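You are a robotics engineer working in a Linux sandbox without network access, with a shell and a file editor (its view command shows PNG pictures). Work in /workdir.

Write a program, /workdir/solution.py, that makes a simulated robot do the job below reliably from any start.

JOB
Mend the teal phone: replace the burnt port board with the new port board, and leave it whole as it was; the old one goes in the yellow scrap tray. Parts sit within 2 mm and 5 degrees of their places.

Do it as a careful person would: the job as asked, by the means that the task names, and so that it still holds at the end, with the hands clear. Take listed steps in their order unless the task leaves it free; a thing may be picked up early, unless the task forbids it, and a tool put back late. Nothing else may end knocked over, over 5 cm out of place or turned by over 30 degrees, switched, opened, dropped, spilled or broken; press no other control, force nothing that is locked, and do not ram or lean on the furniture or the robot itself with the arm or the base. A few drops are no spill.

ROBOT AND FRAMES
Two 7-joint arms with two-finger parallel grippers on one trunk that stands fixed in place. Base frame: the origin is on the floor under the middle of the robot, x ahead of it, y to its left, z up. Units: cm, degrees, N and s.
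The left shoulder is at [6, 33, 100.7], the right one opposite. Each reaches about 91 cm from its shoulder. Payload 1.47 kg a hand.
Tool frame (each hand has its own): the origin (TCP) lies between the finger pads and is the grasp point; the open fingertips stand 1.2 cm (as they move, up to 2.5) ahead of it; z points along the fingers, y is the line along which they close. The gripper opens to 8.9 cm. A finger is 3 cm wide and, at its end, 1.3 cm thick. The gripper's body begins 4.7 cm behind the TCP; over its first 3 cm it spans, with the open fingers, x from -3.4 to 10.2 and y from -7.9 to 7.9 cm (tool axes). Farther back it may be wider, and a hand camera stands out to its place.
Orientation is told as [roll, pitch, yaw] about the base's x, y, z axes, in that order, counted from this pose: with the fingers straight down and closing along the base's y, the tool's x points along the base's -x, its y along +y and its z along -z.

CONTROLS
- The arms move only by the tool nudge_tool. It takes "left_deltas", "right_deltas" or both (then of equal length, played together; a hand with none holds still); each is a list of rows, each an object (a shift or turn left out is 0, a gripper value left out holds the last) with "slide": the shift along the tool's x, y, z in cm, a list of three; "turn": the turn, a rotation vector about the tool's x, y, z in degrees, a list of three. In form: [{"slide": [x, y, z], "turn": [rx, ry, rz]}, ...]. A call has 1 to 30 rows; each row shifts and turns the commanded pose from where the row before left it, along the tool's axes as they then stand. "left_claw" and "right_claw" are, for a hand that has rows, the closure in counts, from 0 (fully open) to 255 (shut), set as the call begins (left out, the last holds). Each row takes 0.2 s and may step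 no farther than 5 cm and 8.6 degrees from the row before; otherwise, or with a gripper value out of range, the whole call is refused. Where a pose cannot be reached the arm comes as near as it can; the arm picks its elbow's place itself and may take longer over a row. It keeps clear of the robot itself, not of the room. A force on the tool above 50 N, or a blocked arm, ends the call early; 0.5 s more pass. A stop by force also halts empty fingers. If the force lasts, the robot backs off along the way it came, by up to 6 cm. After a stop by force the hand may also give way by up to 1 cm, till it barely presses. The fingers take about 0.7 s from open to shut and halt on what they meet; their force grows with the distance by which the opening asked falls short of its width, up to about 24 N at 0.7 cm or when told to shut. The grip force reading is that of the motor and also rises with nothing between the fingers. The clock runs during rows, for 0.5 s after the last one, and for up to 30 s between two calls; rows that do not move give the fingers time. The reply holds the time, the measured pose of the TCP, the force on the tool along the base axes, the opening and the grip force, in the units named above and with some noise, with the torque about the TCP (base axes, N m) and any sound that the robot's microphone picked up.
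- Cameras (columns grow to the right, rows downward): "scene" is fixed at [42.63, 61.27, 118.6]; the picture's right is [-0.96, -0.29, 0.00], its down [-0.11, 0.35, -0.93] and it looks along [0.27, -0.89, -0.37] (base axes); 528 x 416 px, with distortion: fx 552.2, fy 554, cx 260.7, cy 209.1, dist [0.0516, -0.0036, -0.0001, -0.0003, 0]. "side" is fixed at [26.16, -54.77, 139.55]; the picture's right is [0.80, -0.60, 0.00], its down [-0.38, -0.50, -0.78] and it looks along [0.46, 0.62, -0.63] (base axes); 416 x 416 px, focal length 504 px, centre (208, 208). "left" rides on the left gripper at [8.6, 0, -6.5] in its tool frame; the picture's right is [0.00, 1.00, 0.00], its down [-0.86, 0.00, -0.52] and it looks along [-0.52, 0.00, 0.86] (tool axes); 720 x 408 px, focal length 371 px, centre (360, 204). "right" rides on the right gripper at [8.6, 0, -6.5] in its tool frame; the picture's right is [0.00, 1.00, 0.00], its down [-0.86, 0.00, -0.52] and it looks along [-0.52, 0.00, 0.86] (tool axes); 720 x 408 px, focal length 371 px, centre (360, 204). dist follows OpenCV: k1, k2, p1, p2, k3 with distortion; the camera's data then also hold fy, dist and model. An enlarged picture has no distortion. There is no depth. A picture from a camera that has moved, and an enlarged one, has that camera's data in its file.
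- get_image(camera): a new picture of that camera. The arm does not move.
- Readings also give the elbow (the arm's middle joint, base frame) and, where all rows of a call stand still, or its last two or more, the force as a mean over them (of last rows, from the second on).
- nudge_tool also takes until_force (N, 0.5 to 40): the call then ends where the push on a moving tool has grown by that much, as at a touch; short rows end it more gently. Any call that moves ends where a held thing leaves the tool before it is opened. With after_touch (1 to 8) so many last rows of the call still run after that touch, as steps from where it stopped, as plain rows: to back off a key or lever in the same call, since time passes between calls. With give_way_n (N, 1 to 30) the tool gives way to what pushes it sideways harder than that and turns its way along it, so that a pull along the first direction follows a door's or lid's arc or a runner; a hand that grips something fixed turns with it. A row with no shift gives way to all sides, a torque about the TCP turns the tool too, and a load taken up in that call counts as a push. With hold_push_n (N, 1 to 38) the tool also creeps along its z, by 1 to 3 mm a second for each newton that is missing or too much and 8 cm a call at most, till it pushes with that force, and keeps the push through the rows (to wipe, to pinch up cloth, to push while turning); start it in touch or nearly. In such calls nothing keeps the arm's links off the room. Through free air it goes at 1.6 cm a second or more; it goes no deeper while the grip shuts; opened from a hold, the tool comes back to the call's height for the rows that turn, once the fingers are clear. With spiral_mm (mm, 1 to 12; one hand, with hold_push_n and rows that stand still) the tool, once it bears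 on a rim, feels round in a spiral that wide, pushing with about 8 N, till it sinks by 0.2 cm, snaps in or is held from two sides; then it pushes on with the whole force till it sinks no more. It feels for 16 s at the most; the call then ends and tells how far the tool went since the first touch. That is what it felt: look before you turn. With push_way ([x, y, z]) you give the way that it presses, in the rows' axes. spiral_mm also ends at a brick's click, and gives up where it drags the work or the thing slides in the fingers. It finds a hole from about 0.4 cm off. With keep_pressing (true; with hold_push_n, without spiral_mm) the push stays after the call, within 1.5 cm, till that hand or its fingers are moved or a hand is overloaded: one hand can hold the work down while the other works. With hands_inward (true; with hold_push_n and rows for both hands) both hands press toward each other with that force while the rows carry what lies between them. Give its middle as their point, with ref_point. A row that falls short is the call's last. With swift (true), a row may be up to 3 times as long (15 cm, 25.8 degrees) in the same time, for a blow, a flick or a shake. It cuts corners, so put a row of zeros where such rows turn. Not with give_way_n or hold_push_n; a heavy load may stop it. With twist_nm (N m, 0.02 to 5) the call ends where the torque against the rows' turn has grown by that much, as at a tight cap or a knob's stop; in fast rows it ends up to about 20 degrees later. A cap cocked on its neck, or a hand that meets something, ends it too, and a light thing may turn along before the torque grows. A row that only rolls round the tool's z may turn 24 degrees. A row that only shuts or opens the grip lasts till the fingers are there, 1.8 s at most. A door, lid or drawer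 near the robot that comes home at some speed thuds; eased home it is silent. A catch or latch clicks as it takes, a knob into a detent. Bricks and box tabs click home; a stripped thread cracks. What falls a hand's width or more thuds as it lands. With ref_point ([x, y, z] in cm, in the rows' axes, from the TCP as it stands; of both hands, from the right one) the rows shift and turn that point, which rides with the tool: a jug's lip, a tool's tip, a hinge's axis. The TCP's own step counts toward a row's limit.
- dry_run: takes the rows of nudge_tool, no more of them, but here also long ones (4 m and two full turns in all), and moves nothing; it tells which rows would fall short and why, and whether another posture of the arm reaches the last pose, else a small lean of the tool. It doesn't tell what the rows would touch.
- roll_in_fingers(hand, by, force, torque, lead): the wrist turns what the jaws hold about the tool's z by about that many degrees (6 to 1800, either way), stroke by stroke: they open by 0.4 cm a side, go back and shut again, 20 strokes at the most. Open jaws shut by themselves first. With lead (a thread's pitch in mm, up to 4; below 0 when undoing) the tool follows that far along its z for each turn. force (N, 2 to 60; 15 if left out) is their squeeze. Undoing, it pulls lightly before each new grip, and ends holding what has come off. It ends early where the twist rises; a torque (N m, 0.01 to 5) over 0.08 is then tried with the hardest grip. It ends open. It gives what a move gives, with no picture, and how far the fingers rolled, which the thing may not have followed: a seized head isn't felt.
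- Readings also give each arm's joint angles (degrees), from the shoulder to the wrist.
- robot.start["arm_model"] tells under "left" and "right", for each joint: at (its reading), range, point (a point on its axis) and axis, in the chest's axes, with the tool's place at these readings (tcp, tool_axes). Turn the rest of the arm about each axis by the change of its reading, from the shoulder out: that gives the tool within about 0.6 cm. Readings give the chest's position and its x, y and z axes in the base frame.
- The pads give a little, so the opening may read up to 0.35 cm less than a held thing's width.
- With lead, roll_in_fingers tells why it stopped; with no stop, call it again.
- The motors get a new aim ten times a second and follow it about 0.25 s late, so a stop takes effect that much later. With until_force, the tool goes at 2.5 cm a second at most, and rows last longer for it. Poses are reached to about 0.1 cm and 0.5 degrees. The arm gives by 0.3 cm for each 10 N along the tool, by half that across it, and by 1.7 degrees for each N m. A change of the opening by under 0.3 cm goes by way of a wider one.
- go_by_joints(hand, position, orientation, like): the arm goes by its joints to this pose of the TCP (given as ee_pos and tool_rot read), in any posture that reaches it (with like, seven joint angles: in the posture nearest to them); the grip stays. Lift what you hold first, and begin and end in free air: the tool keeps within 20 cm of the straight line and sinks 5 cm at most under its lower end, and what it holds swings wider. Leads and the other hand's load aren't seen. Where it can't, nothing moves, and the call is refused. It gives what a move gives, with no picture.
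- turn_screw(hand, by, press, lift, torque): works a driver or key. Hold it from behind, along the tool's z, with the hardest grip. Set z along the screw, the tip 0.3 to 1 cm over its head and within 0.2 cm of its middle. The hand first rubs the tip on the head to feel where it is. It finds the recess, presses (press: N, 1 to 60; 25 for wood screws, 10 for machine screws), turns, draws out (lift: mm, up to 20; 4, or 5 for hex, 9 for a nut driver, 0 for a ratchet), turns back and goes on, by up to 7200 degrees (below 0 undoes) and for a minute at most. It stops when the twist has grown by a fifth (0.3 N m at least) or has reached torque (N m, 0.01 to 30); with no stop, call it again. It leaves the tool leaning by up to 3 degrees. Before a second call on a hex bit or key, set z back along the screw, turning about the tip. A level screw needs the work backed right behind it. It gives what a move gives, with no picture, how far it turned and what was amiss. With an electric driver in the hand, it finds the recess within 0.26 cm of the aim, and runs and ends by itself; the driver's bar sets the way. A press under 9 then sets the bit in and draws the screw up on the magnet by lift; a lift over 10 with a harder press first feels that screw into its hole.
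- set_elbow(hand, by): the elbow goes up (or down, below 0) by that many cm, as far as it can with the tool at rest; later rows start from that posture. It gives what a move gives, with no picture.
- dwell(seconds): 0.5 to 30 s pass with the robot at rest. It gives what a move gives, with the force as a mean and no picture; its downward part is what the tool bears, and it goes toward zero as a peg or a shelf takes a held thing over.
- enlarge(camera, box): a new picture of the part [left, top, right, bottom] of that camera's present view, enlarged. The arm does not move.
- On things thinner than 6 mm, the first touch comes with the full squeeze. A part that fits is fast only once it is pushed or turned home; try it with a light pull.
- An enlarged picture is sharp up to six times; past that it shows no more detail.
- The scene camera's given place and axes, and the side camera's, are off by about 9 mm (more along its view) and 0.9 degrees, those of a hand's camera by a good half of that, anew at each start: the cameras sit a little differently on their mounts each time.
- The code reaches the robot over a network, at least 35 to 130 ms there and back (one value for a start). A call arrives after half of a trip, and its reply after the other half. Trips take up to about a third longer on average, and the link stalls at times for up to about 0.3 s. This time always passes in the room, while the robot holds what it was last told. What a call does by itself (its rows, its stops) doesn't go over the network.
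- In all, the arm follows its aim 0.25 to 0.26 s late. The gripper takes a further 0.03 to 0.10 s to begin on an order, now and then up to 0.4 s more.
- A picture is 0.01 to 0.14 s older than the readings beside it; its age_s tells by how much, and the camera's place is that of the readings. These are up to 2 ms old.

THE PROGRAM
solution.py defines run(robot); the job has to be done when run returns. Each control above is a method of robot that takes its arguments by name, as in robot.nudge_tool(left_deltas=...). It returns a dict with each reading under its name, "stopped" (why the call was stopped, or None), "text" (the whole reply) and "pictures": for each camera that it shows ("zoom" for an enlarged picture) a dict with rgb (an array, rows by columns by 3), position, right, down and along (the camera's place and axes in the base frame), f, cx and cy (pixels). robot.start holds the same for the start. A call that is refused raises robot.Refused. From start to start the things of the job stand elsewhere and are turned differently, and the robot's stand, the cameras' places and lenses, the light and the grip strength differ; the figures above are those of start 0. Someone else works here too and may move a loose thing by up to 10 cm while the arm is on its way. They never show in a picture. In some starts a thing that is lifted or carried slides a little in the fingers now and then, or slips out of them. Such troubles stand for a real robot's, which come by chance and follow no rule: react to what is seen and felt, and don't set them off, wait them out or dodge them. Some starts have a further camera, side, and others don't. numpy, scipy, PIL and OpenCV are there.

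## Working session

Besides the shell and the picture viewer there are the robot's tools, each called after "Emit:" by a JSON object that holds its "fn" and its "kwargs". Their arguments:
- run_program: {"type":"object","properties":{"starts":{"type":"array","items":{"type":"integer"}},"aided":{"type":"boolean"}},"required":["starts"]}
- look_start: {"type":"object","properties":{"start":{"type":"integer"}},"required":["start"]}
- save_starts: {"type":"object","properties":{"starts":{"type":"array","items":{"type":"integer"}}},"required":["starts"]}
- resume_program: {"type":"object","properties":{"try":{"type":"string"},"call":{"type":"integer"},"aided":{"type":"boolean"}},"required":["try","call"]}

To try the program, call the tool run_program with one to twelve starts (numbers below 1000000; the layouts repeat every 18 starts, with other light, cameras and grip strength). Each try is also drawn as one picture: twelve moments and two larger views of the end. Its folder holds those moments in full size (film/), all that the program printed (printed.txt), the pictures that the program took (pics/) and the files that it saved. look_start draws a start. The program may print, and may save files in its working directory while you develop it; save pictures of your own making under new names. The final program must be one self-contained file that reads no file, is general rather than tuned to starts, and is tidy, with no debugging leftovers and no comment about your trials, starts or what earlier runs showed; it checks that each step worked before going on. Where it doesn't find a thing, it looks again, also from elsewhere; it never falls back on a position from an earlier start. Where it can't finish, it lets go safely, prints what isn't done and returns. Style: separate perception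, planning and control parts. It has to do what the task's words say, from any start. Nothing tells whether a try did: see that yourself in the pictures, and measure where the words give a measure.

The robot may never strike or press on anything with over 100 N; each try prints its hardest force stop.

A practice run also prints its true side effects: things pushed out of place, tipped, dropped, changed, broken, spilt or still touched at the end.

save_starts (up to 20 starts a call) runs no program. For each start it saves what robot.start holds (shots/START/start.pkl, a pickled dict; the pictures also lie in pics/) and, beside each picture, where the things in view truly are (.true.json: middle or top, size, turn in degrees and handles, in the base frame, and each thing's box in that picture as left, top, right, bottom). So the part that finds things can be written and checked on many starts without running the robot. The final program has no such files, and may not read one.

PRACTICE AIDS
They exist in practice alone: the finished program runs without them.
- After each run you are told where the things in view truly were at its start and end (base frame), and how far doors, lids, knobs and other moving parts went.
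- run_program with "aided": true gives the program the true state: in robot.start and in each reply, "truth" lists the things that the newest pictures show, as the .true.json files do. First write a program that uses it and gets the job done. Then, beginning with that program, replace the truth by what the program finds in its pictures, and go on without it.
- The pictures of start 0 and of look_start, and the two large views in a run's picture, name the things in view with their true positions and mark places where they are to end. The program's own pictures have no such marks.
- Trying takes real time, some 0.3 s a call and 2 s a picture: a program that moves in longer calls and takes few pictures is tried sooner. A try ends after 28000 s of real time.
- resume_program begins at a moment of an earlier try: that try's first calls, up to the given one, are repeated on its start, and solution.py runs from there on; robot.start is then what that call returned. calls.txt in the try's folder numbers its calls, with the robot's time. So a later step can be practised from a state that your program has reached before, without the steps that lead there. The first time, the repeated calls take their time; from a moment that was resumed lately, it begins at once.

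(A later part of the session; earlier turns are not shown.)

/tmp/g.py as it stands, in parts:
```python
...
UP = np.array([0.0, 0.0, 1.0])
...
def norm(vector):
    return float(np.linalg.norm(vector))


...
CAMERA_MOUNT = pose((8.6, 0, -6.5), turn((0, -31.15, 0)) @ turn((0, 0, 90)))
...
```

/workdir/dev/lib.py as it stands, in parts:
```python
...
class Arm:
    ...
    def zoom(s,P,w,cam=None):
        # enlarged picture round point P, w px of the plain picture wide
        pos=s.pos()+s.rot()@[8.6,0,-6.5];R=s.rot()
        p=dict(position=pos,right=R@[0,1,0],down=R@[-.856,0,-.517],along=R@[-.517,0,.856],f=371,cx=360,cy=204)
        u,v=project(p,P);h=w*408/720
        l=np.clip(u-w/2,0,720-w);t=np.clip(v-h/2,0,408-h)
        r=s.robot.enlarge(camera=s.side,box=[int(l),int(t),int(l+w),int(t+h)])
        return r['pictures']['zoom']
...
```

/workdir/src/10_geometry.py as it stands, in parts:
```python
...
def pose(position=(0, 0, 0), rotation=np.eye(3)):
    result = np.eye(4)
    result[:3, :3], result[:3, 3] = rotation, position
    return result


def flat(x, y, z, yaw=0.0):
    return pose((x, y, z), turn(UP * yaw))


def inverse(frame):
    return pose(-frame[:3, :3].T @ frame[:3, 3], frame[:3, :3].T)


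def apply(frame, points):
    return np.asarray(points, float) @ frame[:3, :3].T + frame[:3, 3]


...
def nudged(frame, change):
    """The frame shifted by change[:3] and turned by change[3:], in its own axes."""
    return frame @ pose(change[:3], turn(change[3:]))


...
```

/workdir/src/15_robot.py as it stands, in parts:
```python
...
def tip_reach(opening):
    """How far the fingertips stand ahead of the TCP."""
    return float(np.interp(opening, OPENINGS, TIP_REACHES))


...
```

Emit:
{"fn": "resume_program", "kwargs": {"try": "018_start12", "call": 103, "aided": true}}

```text
start 12: the program ran to its end; ended at 305 s after 73 calls; force stops 0; side effects: none; picture: runs/019_start12/film.png
truly, at the start (base frame, cm): new port board middle [50.4, -12.7, 75.6], turned -1.0 degrees; teal back cover middle [58.0, 1.0, 76.8], turned -90.0 degrees; scrap top [64.1, -18.0, 74.6], turned -8.0 degrees; board rest middle [50.4, -12.7, 74.8], turned -91.0 degrees; orange phone middle [54.0, -41.0, 74.6], turned -86.0 degrees; yellow scrap tray middle [64.1, -18.0, 75.1], turned -8.0 degrees; new phone screen middle [69.0, -42.0, 75.6], turned 90.0 degrees; screen rest middle [69.0, -42.0, 74.8], turned -90.0 degrees
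truly, at the end (base frame, cm): new port board middle [50.4, -12.7, 75.6], turned -1.0 degrees; grey speaker frame middle [49.9, 16.3, 74.5], turned -90.0 degrees; orange phone battery middle [49.9, 1.0, 74.5], turned -90.0 degrees; teal back cover middle [66.9, 1.2, 74.6], turned -90.0 degrees; burnt port board middle [58.0, 5.9, 76.6], turned -90.0 degrees; scrap top [64.1, -18.0, 74.6], turned -8.0 degrees; board rest middle [50.4, -12.7, 74.8], turned -91.0 degrees; yellow scrap tray middle [64.1, -18.0, 75.1], turned -8.0 degrees; phone leaflet middle [89.3, 4.0, 87.3], turned -90.0 degrees
 t 200.1 aim [58.  6. 79.] p [57.95, 6.06, 78.97] [-0.2, -0.2, -179.6] F [0.6, -0.2, 0.4] w 2.8 0.0 
touch 2.6 2.64 [-0.1   0.18 76.39]
touch 2.6 2.64 [ 0.18  0.2  76.39]
touch 1.95 1.96 [-0.15  0.09 76.54]
touch 1.95 1.96 [3.000e-02 1.300e-01 7.649e+01]
touch 1.95 1.96 [2.000e-02 1.700e-01 7.652e+01]
touch 1.95 1.96 [ 0.11  0.12 76.55]
touch 1.95 1.96 [ 0.32  0.2  76.61]
touch 1.95 1.96 [-0.11  0.1  76.54]
touch 1.95 1.96 [-0.26  0.11 76.52]
grip 76.6 0 1.2 [-0.12  0.17 76.63] [-3.000e-02  1.000e-01  7.676e+01] 1.27 0.2
grip 76.55 0 1.2 [-0.1   0.12 76.53] [-5.000e-02  3.000e-02  7.656e+01] 1.62 8.6
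grip 76.5 0 1.2 [-3.000e-02  1.400e-01  7.654e+01] [0.000e+00 4.000e-02 7.654e+01] 1.6 8.3
grip 76.45 0 1.2 [-1.100e-01  5.000e-02  7.651e+01] [-7.000e-02  1.000e-02  7.655e+01] 1.58 8.6
grip 76.4 0 1.2 [-3.000e-02  1.400e-01  7.638e+01] [0.000e+00 3.000e-02 7.638e+01] 1.62 8.5
grip 76.55 0.3 1.2 [ 0.21  0.2  76.56] [2.700e-01 4.000e-02 7.656e+01] 1.6 8.5
grip 76.5 0.3 1.2 [ 0.23  0.14 76.5 ] [2.300e-01 1.000e-02 7.656e+01] 1.61 8.1
grip 76.45 0.3 1.2 [ 0.23  0.15 76.39] [ 0.34  0.08 76.76] 1.27 0.6
grip 76.55 0 0 [-4.000e-02  1.500e-01  7.649e+01] [0.000e+00 2.000e-02 7.654e+01] 1.61 21.7
grip 76.5 0 0 [-3.000e-02  1.200e-01  7.644e+01] [2.000e-02 3.000e-02 7.647e+01] 1.63 22.0
grip 76.45 0 0 [-0.08  0.1  76.43] [-2.000e-02  1.400e-01  7.669e+01] 0.0 15.9
board [58.0, 5.9, 76.6] y-90 t0;
```

```bash
cd /workdir; cat > dev/ds.py <<'E'
import json,glob,sys
exec(open('/workdir/src/10_geometry.py').read());exec(open('/workdir/src/15_robot.py').read())
np.set_printoptions(suppress=True,precision=3,linewidth=160)
def loadpic(f):
    p=json.load(open(f[:-4]+'.json'));p={k:(np.array(v) if isinstance(v,list) else v) for k,v in p.items()}
    p['rgb']=cv2.imread(f)[:,:,::-1].copy();return p
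fs=sorted(glob.glob('/workdir/runs/018_start12/pics/*zoom.png'))
tags=['cover']*8+['new']*4+['tray']*3+['cover_g']*2+['battery']*4+['battery_g']*2+['frame']*4+['frame_g']*2+['chassis']*4+['burnt']*4+['burnt_g']
D={}
for f,t in zip(fs,tags): D.setdefault(t,[]).append(loadpic(f))
def campose(p):
    u,_,vt=np.linalg.svd(np.c_[p['right'],p['down'],p['along']]);return pose(p['position'],u@vt)
def rect(p,err,frame,hx,hy,res,z=0,fs=1):
    xs=(np.arange(int(2*hx*res))+.5)/res-hx;ys=hy-(np.arange(int(2*hy*res))+.5)/res
    X,Y=np.meshgrid(xs,ys);P=np.stack([X,Y,X*0+z],-1)
    c=apply(inverse(nudged(campose(p),err))@frame,P)
    u=p['cx']+fs*p['f']*c[...,0]/c[...,2]-.5;v=p['cy']+fs*p['f']*c[...,1]/c[...,2]-.5
    return cv2.remap(p['rgb'],u.astype('f4'),v.astype('f4'),cv2.INTER_CUBIC)
PH=flat(58,1,76.4,-90)
E
cat > dev/cal0.py <<'E'
from ds import *
from scipy.optimize import least_squares
# blob features on the cover: flash (cream square) and the centroid of the slots
def feats(p,err):
    im=rect(p,err,PH,7.5,4.2,50,.8).astype(float);g=im.mean(2)
    teal=(im[...,1]>im[...,0]*1.5)&(im[...,1]>50)
    fill=ndimage.binary_fill_holes(teal);hole=fill&~teal
    lab,n=ndimage.label(ndimage.binary_dilation(hole,iterations=7)&ndimage.binary_erosion(fill,iterations=8))
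    out=[]
    for k in np.argsort(-np.bincount(lab.ravel())[1:])[:2]+1:
        m=lab==k;bg=np.median(im[ndimage.binary_dilation(m,iterations=3)&~m],axis=0)
        w=np.clip(1-(im[...,1]-im[...,0])/(bg[1]-bg[0]),0,1)*m;w[w<.15]=0
        cy,cx=ndimage.center_of_mass(w);out.append([(cx+.5)/50-7.5,4.2-(cy+.5)/50,.8])
    out=np.array(sorted(out));c=apply(inverse(nudged(campose(p),err))@PH,out);return c[:,:2]/c[:,2:]
err=np.zeros(6)
for it in range(2):
    O=[feats(p,err) for p in D['cover']]
    def res(x):
        P=x[6:12].reshape(2,3);r=[]
        for p,o in zip(D['cover'],O):
            c=apply(inverse(nudged(campose(p),x[:6]))@PH,P);r.append(((c[:,:2]/c[:,2:]-o)*c[:,2:]).ravel())
        return np.concatenate(r)
    s=least_squares(res,np.r_[err,-5,-1,.8,5,1,.8]);err=s.x[:6];print(s.x,np.std(s.fun))
print(s.fun.reshape(-1,4))
np.save('err12.npy',err)
E
cd dev; python3 cal0.py
```

```text
[  0.095  -4.034  19.947  -5.03   19.852 -89.386  -0.114   0.17    0.575  -0.082   0.204   0.832] 0.34876852547567083
scipy/ndimage/_measurements.py:1550: RuntimeWarning: invalid value encountered in scalar divide
  results = [sum_labels(input * grids[dir].astype(float), labels, index) / normalizer
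Traceback (most recent call last):
  File "/workdir/dev/cal0.py", line 23, in <module>
    s=least_squares(res,np.r_[err,-5,-1,.8,5,1,.8]);err=s.x[:6];print(s.x,np.std(s.fun))
ValueError: Residuals are not finite in the initial point.
```

```bash
cd /workdir/dev; python3 -c "
from ds import *
ims=[rect(p,np.zeros(6),PH,7.5,4.2,25,.8) for p in D['cover']]
cv2.imwrite('../pics/a.png',np.vstack([np.hstack(ims[:4]),np.hstack(ims[4:])])[:,:,::-1]);print(CAMERA_MOUNT)"
```

```text
[[ 0.    -0.856 -0.517  8.6  ]
 [ 1.     0.     0.     0.   ]
 [ 0.    -0.517  0.856 -6.5  ]
 [ 0.     0.     0.     1.   ]]
```

View /workdir/pics/a.png

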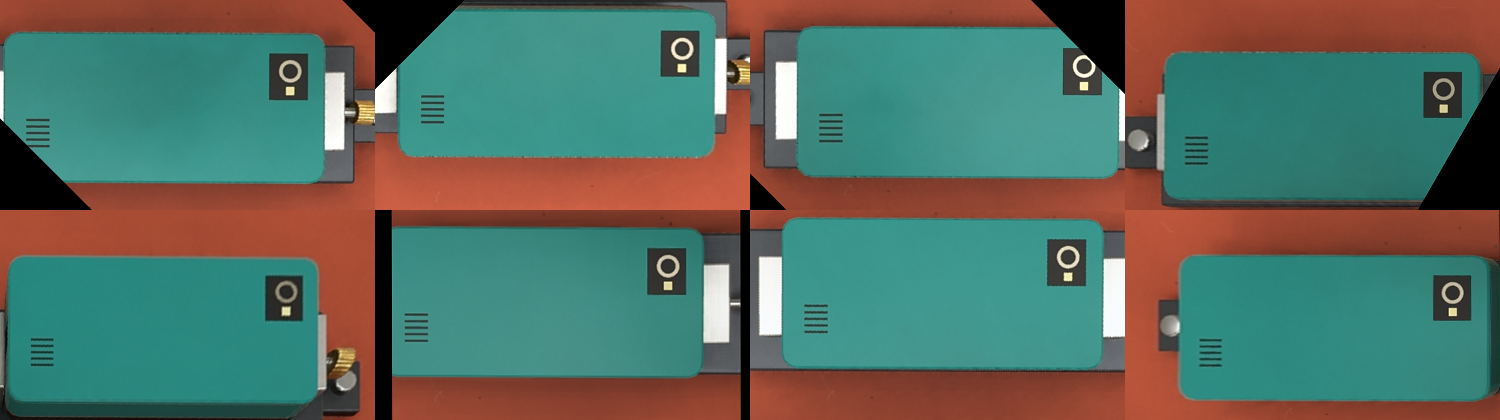

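```bash
cd /workdir/dev; cat > col.py <<'E'
from ds import *
import pickle
def ft(c): l=np.log(np.array(c,float)+12);return np.array([l[0]-l[1],l[2]-l[1],l.mean()])
R={}
for s in range(18):
    d=pickle.load(open(f'../shots/{s}/start.pkl','rb'))
    for k in ('left','right'):
        im=d['pictures'][k]['rgb'];hsv=cv2.cvtColor(im,cv2.COLOR_RGB2HSV_FULL).astype(float);h=hsv[...,0]*360/256;sa=hsv[...,1]/255;v=hsv[...,2]
        for n,m in dict(mat=(h<25)&(sa>.5)&(v>110),teal=(h>140)&(h<195)&(sa>.4)&(v>70),tray=(h>36)&(h<62)&(sa>.75)&(v>130),white=(sa<.3)&(v>np.percentile(v,93)*.9),bluemat=(h>200)&(h<235)&(sa>.3)&(v>90)).items():
            if m.sum()>300: R.setdefault(n,{})[s,k]=np.median(im[m],axis=0)
for n,v in R.items():
    a=np.array(list(v.values()));f=np.array([ft(c) for c in a]);g=np.array([ft(c)-ft(R['mat'][k]) for k,c in v.items()])
    print(n,len(a),np.median(a,0),'min',f.min(0),'max',f.max(0),'sd',f.std(0),'sd rel mat',g.std(0))
for k in [(2,'right'),(12,'right')]: print(k,{n:R[n].get(k) for n in R})
E
python3 col.py
```

```text
mat 36 [185.   82.5  58. ] min [ 0.656 -0.39   4.371] max [ 0.857 -0.229  4.878] sd [0.04  0.034 0.105] sd rel mat [0. 0. 0.]
teal 36 [ 46.5 145.5 137. ] min [-1.079 -0.138  4.384] max [-0.722  0.011  4.876] sd [0.067 0.031 0.114] sd rel mat [0.065 0.009 0.038]
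tray 34 [204.5  157.75  25.  ] min [ 0.169 -1.742  4.501] max [ 0.368 -1.351  4.969] sd [0.041 0.095 0.099] sd rel mat [0.008 0.079 0.039]
white 36 [222.  215.5 208. ] min [-0.029 -0.138  5.159] max [0.158 0.02  5.577] sd [0.034 0.031 0.086] sd rel mat [0.013 0.014 0.039]
bluemat 33 [ 76. 108. 141.] min [-0.379  0.176  4.309] max [-0.18   0.488  5.003] sd [0.042 0.063 0.163] sd rel mat [0.019 0.046 0.124]
(2, 'right') {'mat': array([193.,  75.,  47.]), 'teal': array([ 52., 135., 116.]), 'tray': array([233. , 157.5,  22. ]), 'white': array([234., 198., 171.]), 'bluemat': array([ 79.,  97., 118.])}
(12, 'right') {'mat': array([182.,  83.,  57.]), 'teal': array([ 44., 147., 137.]), 'tray': array([216., 171.,  29.]), 'white': array([214., 209., 196.]), 'bluemat': array([ 76., 109., 144.])}
```

```bash
cd /workdir; cat > src/20_shapes.py <<'E'
# ======================================================================
# What the things look like
# ======================================================================

Block = namedtuple("Block", "x y z colour corner", defaults=(0.0,))


def shade(rgb):
    """Colour as two tints and a brightness, on a scale where light changes it little."""
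    red, green, blue = np.moveaxis(np.log(np.asarray(rgb, np.float32) + 12), -1, 0)
    return np.stack([red - green, 0.8 * (blue - green), 0.17 * (red + green + blue)], -1)


def outline(block, spacing, inset=0.0):
    """Points round a block, clear of its corners, each with its outward direction."""
    points, outward = [], []
    for across, along in ((0, 1), (1, 0)):
        low, high = block[along]
        clear = max(block.corner, 0.15 * min(high - low, 0.8))
        count = max(1, round((high - low - 2 * clear) / spacing))
        for place in low + clear + (high - low - 2 * clear) * (np.arange(count) + 0.5) / count:
            for edge, sign in zip(block[across], (-1, 1)):
                points.append(np.eye(3)[across] * (edge - sign * inset) + np.eye(3)[along] * place)
                outward.append(np.eye(3)[across] * sign)
    return np.array(points), np.array(outward)


def bounds(blocks):
    """The blocks' lowest and highest corners."""
    return np.array([block[:3] for block in blocks], float).transpose(0, 2, 1)


def screened(points, eye, boxes):
    """Which points have one of the boxes between them and the eye."""
    way = (eye - points)[:, None] + 1e-9
    low, high = (boxes[:, 0] - points[:, None]) / way, (boxes[:, 1] - points[:, None]) / way
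    return (np.maximum(np.minimum(low, high).max(2), 0) < np.maximum(low, high).min(2)).any(1)


class Shape:
    """A thing as coloured blocks, about the middle of its foot. A block with no height is a print."""

    def __init__(self, name, blocks):
        self.name, self.blocks = name, blocks
        self.boxes = bounds([block for block in blocks if block.z[1] > block.z[0]])
        self.low, self.high = self.boxes[:, 0].min(0), self.boxes[:, 1].max(0)
        self.middle = (self.low + self.high) / 2
        self.radius = norm(self.high - self.middle)
        self.corners = np.array(list(itertools.product(*zip(self.low, self.high))))
        columns = []
        for index, block in enumerate(blocks):
            points, outward = outline(block, min(0.3, self.radius / 16))
            printed = block.z[0] == block.z[1]
            for height, face in ((block.z[1], 1), (block.z[0], -1))[:1 if printed else 2]:
                columns += [(point + UP * height, way, face, printed, shade(block.colour), index)
                            for point, way in zip(points, outward)]
        self.points, self.outward, self.face, self.printed, self.shades, self.owner = map(np.array, zip(*columns))

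    def edges_seen_from(self, eye):
        """The edge points that show as a print's border or a block's silhouette."""
        to_eye = eye - self.points
        face_shows = to_eye[:, 2] * self.face > 0
        side_shows = (to_eye * self.outward).sum(1) > 0
        shows = np.where(self.printed, face_shows, face_shows != side_shows)
        just_outside = self.points + 0.02 * self.outward + 0.02 * UP * np.sign(to_eye[:, 2:])
        return np.flatnonzero(shows & ~screened(just_outside, eye, self.boxes))


E
cat > src/30_perception.py <<'E'
# ======================================================================
# Perception
# ======================================================================

class Eye:
    """How far a hand camera truly sits from its given place."""

    def __init__(self):
        self.error = np.zeros(6)


class View:
    """One picture of a hand camera."""

    def __init__(self, picture, eye, opening):
        left, _, right = np.linalg.svd(np.c_[picture["right"], picture["down"], picture["along"]])
        self.given = pose(picture["position"], left @ right)
        self.tool = self.given @ inverse(CAMERA_MOUNT)
        self.eye, self.focal = eye, picture["f"]
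        self.centre = np.array([picture["cx"], picture["cy"]]) - 0.5
        self.rgb = cv2.GaussianBlur(np.asarray(picture["rgb"], np.float32), (0, 0), 0.7)
        self.size = np.array(self.rgb.shape[1::-1])
        self.fingers = finger_boxes(opening, margin=0.15)

    @property
    def camera(self):
        return nudged(self.given, self.eye.error)

    def project(self, frame, points):
        """The pixels and depths of points given in a frame."""
        seen = apply(inverse(self.camera) @ frame, points)
        depth = np.maximum(seen[..., 2], 1.0)
        return self.centre + self.focal * seen[..., :2] / depth[..., None], depth

    def shows(self, frame, points, border=3):
        """Which points lie in the picture and not behind a finger."""
        pixels, _ = self.project(frame, points)
        to_tool = inverse(self.tool)
        hidden = screened(apply(to_tool @ frame, points), (to_tool @ self.camera)[:3, 3], self.fingers)
        return ((pixels > border) & (pixels < self.size - 1 - border)).all(1) & ~hidden


def sample(image, pixels):
    """The image's values at rows and columns of pixels."""
    return cv2.remap(image, pixels.astype(np.float32), None, cv2.INTER_LINEAR, borderMode=cv2.BORDER_REPLICATE)


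Edges = namedtuple("Edges", "view index pixels normals found")


def find_edges(view, shape, place, span):
    """Looks for each of the shape's edge points up to span (cm) to either side of where it is expected."""
    index = shape.edges_seen_from((inverse(place) @ view.camera)[:3, 3])
    index = index[view.shows(place, shape.points[index], border=8)]
    if not len(index):
        return Edges(view, index, np.zeros((0, 2)), np.zeros((0, 2)), np.zeros(0, bool))
    points, outward = shape.points[index], shape.outward[index]
    pixels, depth = view.project(place, points)
    along = view.project(place, points + 0.1 * np.cross(UP, outward))[0] - pixels
    normals = along[:, ::-1] * (1, -1) / (np.linalg.norm(along, axis=1, keepdims=True) + 1e-9)
    inward = np.where(shape.printed[index], 0, shape.face[index])[:, None] * UP + outward
    normals *= -np.sign(((view.project(place, points - 0.1 * inward)[0] - pixels) * normals).sum(1))[:, None]
    reach = max(3.0, span * view.focal / depth.mean())
    offsets = np.arange(-math.ceil(reach) - 5, math.ceil(reach) + 6)
    profile = sample(view.rgb, pixels[:, None] + offsets[:, None] * normals[:, None])
    shades = shade(profile)
    unlike = np.linalg.norm(shades - shape.shades[index][:, None], axis=2)
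    inner, outer = unlike[:, 3:-7], unlike[:, 7:-3]
    step = np.linalg.norm(shades[:, 6:-4] - shades[:, 4:-6], axis=2)
    score = step * np.exp(-(inner / 0.55) ** 2) * np.clip((outer - inner) / 0.15 + 0.3, 0, 1)
    best = np.argmax(score * np.exp(-0.5 * (offsets[5:-5] / reach) ** 2), axis=1)
    rows = np.arange(len(index))
    window = best[:, None] + np.arange(2, 9)
    slope = np.linalg.norm(np.diff(profile[rows[:, None], window], axis=1), axis=2) ** 2 + 1e-6
    shift = (slope * (offsets[window[:, :-1]] + 0.5)).sum(1) / slope.sum(1)
    return Edges(view, index, pixels + shift[:, None] * normals, normals, score[rows, best] > 0.06)


def edge_gaps(edges, shape, place):
    """How far, in cm, each edge point is from where the picture shows it."""
    pixels, depth = edges.view.project(place, shape.points[edges.index])
    return ((pixels - edges.pixels) * edges.normals).sum(1) * depth / edges.view.focal


E
cat >> src/15_robot.py <<'E'
def finger_boxes(opening, margin=0.0):
    """The two fingers in the tool's frame: for each its end, and the thicker part behind."""
    gap, tip = opening / 2 - margin / 3, tip_reach(opening) + margin
    boxes = np.array([[(-1.5 - margin, gap, tip - 1.6), (1.5 + margin, gap + 1.3 + 2 * margin, tip)],
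                      [(-1.5 - margin, gap, -5.0), (1.5 + margin, gap + 2.4 + 2 * margin, tip - 1.6)]])
    return np.r_[boxes, np.sort(boxes * (1, -1, 1), axis=1)]


E
cat > dev/geo.py <<'E'
from ds import *
exec(open('/workdir/src/20_shapes.py').read());exec(open('/workdir/src/30_perception.py').read())
from scipy.optimize import least_squares
eye=Eye()
def V(tag,op=8.9): return [View(p,eye,op) for p in D[tag]]
def mark(x,y,z,c): return Block(x,y,(z,z),c)
def draw(v,shape,place,span=.1):
    e=find_edges(v,shape,place,span);im=np.ascontiguousarray(v.rgb.astype('u1'))
    px=v.project(place,shape.points[e.index])[0];g=edge_gaps(e,shape,place)
    for p,f,d in zip(px,e.found,g): cv2.circle(im,(int(p[0]*16),int(p[1]*16)),20,(0,255,0) if f and abs(d)<.03 else ((255,255,0) if f else (255,0,255)),-1,cv2.LINE_AA,4)
    return im
def save(ims,cols,name='a'):
    ims=list(ims)+[ims[0]*0]*(-len(ims)%cols)
    cv2.imwrite(f'/workdir/pics/{name}.png',np.vstack([np.hstack(ims[i:i+cols]) for i in range(0,len(ims),cols)])[:,:,::-1])
E
cat > dev/cal1.py <<'E'
from geo import *
def cover(q):
    return Shape('c',[Block((-6.2,6.2),(-2.9,2.9),(0,.8),(45,145,135),.7),mark(q[0:2],q[2:4],q[4],(42,42,40))]+[mark(q[5:7],(q[7]+q[8]*k-q[9],q[7]+q[8]*k+q[9]),q[4],(35,45,42)) for k in range(5)])
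q=np.array([4.08,5.6,.34,2.18,.8,-5.28,-4.4,-1.42,.26,.045]);S=cover(q);vs=V('cover')
body=Shape('c',S.blocks[:1])
for span,sh in ((1.5,body),(1,body),(.5,body),(.2,body)):
    E=[find_edges(v,sh,PH,span) for v in vs]
    def res(x):
        eye.error=x;return np.concatenate([edge_gaps(e,sh,PH)[e.found] for e in E])
    s=least_squares(res,eye.error,loss='cauchy',f_scale=span/5);eye.error=s.x;print(s.x,np.median(abs(s.fun)))
np.save('err12.npy',eye.error)
def grid(im,hx,hy,res,st=.5):
    im=im.copy()
    for x in np.arange(-10,10,st):
        u=int((x+hx)*res);cv2.line(im,(u,0),(u,10 if x%1 else 20),(255,255,255),1)
        v=int((hy-x)*res);cv2.line(im,(0,v),(10 if x%1 else 20,v),(255,255,255),1)
    return im
def med(tag,fr,hx,hy,res,z):
    a=np.array([rect(p,eye.error,fr,hx,hy,res,z) for p in D[tag]]).astype(float);a[a.sum(-1)==0]=np.nan
    return np.nan_to_num(np.nanmean(a,0)).astype('u1')
save([med('cover',PH,7,3.5,50,.8),med('battery',PH,7,3.5,50,.6),med('frame',PH,7,3.5,50,.6),med('chassis',PH,7,3.5,50,-.05),
 med('new',flat(50.4,-12.7,75.4,89),2.8,1.4,125,.1),med('burnt',flat(58,6,76.33,0),2.8,1.4,125,.1),med('chassis',PH,11.2,5.6,31.25,-1.4),med('tray',flat(64.1,-18,74.2,-8),10,5,35,1.8)],2)
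E
cd dev; python3 cal1.py 2>&1 | grep -v Warn
```

```text
  return np.nan_to_num(np.nanmean(a,0)).astype('u1')
[-0.309  0.366  0.694 -0.32  -0.407 -0.345] 0.022524747852249408
[-0.329  0.387  0.769 -0.272 -0.349 -0.382] 0.01840924178122775
[-0.362  0.397  0.784 -0.25  -0.264 -0.397] 0.019066658348712594
[-0.384  0.428  0.803 -0.155 -0.219 -0.377] 0.014202018073240365
```

View /workdir/pics/a.png

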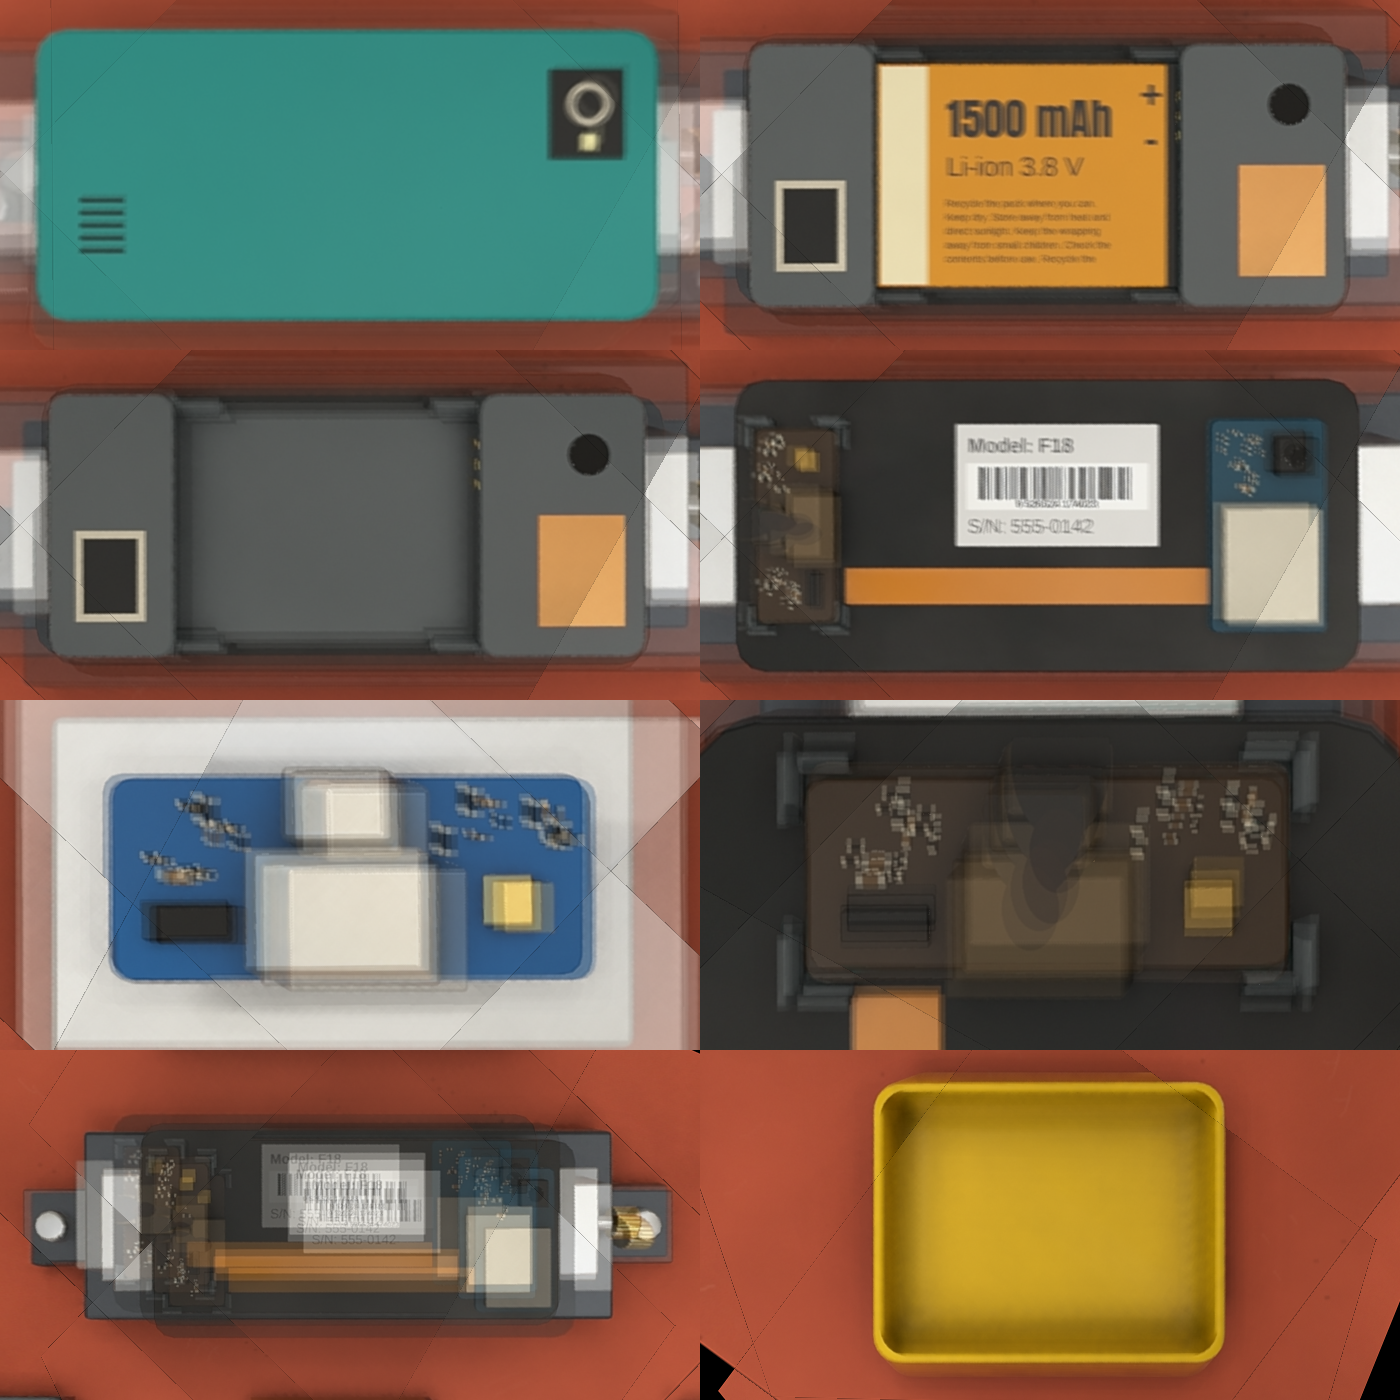

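```bash
cd /workdir; ls; ls src dev runs; cat src/10_geometry.py src/15_robot.py
```

```text
dev
pics
runs
shots
solution.py
src
start0
tools_sum.py
dev:
cal0.py
cal1.py
col.py
dbg.py
ds.py
err12.npy
geo.py
kin.py
lib.py
mk.sh
mont.py
slip.py

runs:
002_start0
003_start0
004_start2
005_start2
006_start2
007_start2
008_start2
009_start2
010_start2
011_start2
012_start2
013_start1
013_start12
013_start14
013_start2
013_start20
013_start8
014_start14
014_start20
014_start8
015_start12
016_start12
017_start12
018_start12
019_start12

src:
10_geometry.py
15_robot.py
20_shapes.py
30_perception.py
50_control.py
import itertools
import math
from collections import namedtuple

import cv2
import numpy as np
from scipy import ndimage
from scipy.spatial.transform import Rotation

# ======================================================================
# Geometry: poses are 4 x 4 matrices, in cm and degrees
# ======================================================================

UP = np.array([0.0, 0.0, 1.0])
FINGERS_DOWN = np.diag([-1.0, 1.0, -1.0])


def turn(vector):
    return Rotation.from_rotvec(vector, degrees=True).as_matrix()


def turn_of(rotation):
    return Rotation.from_matrix(rotation).as_rotvec(degrees=True)


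def pose(position=(0, 0, 0), rotation=np.eye(3)):
    result = np.eye(4)
    result[:3, :3], result[:3, 3] = rotation, position
    return result


def flat(x, y, z, yaw=0.0):
    return pose((x, y, z), turn(UP * yaw))


def inverse(frame):
    return pose(-frame[:3, :3].T @ frame[:3, 3], frame[:3, :3].T)


def apply(frame, points):
    return np.asarray(points, float) @ frame[:3, :3].T + frame[:3, 3]


def shifted(frame, vector):
    return pose(frame[:3, 3] + vector, frame[:3, :3])


def nudged(frame, change):
    """The frame shifted by change[:3] and turned by change[3:], in its own axes."""
    return frame @ pose(change[:3], turn(change[3:]))


def difference(frame, other):
    """The change that nudges frame onto other."""
    between = inverse(frame) @ other
    return np.r_[between[:3, 3], turn_of(between[:3, :3])]


def yaw_of(frame):
    return math.degrees(math.atan2(frame[1, 0], frame[0, 0]))


def tilt_of(frame):
    return math.degrees(math.acos(np.clip(frame[2, 2], -1, 1)))


def norm(vector):
    return float(np.linalg.norm(vector))


def unit(vector):
    return np.asarray(vector, float) / max(norm(vector), 1e-9)


def swing(start, end):
    """The shortest rotation vector that takes one direction to another."""
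    axis = np.cross(start, end)
    return unit(axis) * math.degrees(math.atan2(norm(axis), np.dot(start, end)))


def tool_rotation(yaw, lean=(0, 0, 0)):
    """Fingers down, turned by yaw about the vertical, then leant by a level rotation vector."""
    return turn(lean) @ turn(UP * yaw) @ FINGERS_DOWN


def yaw_and_lean(tool):
    lean = swing(-UP, tool[:3, 2])
    return yaw_of(turn(-lean) @ tool[:3, :3] @ FINGERS_DOWN), lean


# ======================================================================
# The robot's build
# ======================================================================

CAMERA_MOUNT = pose((8.6, 0, -6.5), turn((0, -31.15, 0)) @ turn((0, 0, 90)))
OPENINGS = (0, 1.9, 3.67, 4.68, 5.8, 6.47, 7.5, 8.9)
TIP_REACHES = (2.45, 2.51, 2.45, 2.34, 2.15, 1.99, 1.75, 1.24)
CLAW_COUNTS = (255, 200, 150, 120, 90, 70, 40, 0)


def tip_reach(opening):
    """How far the fingertips stand ahead of the TCP."""
    return float(np.interp(opening, OPENINGS, TIP_REACHES))


class Arm:
    """Which tool poses one arm can take."""

    def __init__(self, start, side):
        model = start["arm_model"][side]
        points = np.array(model["point"])
        wrist = np.array(model["tool_axes"]) @ (points[5] - model["tcp"])
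        self.side = side
        self.sign = 1 if side == "left" else -1
        self.shoulder = start["chest position"] + points[0] @ np.array(start["chest axes"])
        self.length = norm(points[3] - points[0]) + norm(points[5] - points[3])
        self.wrist_back, self.wrist_aside = -wrist[2], norm(wrist[:2])

    def wound(self, yaw):
        """The yaw counted the way the last joint gets there."""
        return self.sign * ((self.sign * yaw + 15) % 360 - 15)

    def slack(self, tool):
        """The reach that is left at this pose, in cm; below 0 where the pose can't be taken."""
        if not 20 <= self.sign * self.wound(yaw_and_lean(tool)[0]) <= 310:
            return -99.0
        x, y, z = apply(inverse(tool), self.shoulder)
        return self.length - 0.3 - math.hypot(math.hypot(x, y) - self.wrist_aside, z + self.wrist_back)


def finger_boxes(opening, margin=0.0):
    """The two fingers in the tool's frame: for each its end, and the thicker part behind."""
    gap, tip = opening / 2 - margin / 3, tip_reach(opening) + margin
    boxes = np.array([[(-1.5 - margin, gap, tip - 1.6), (1.5 + margin, gap + 1.3 + 2 * margin, tip)],
                      [(-1.5 - margin, gap, -5.0), (1.5 + margin, gap + 2.4 + 2 * margin, tip - 1.6)]])
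    return np.r_[boxes, np.sort(boxes * (1, -1, 1), axis=1)]
```

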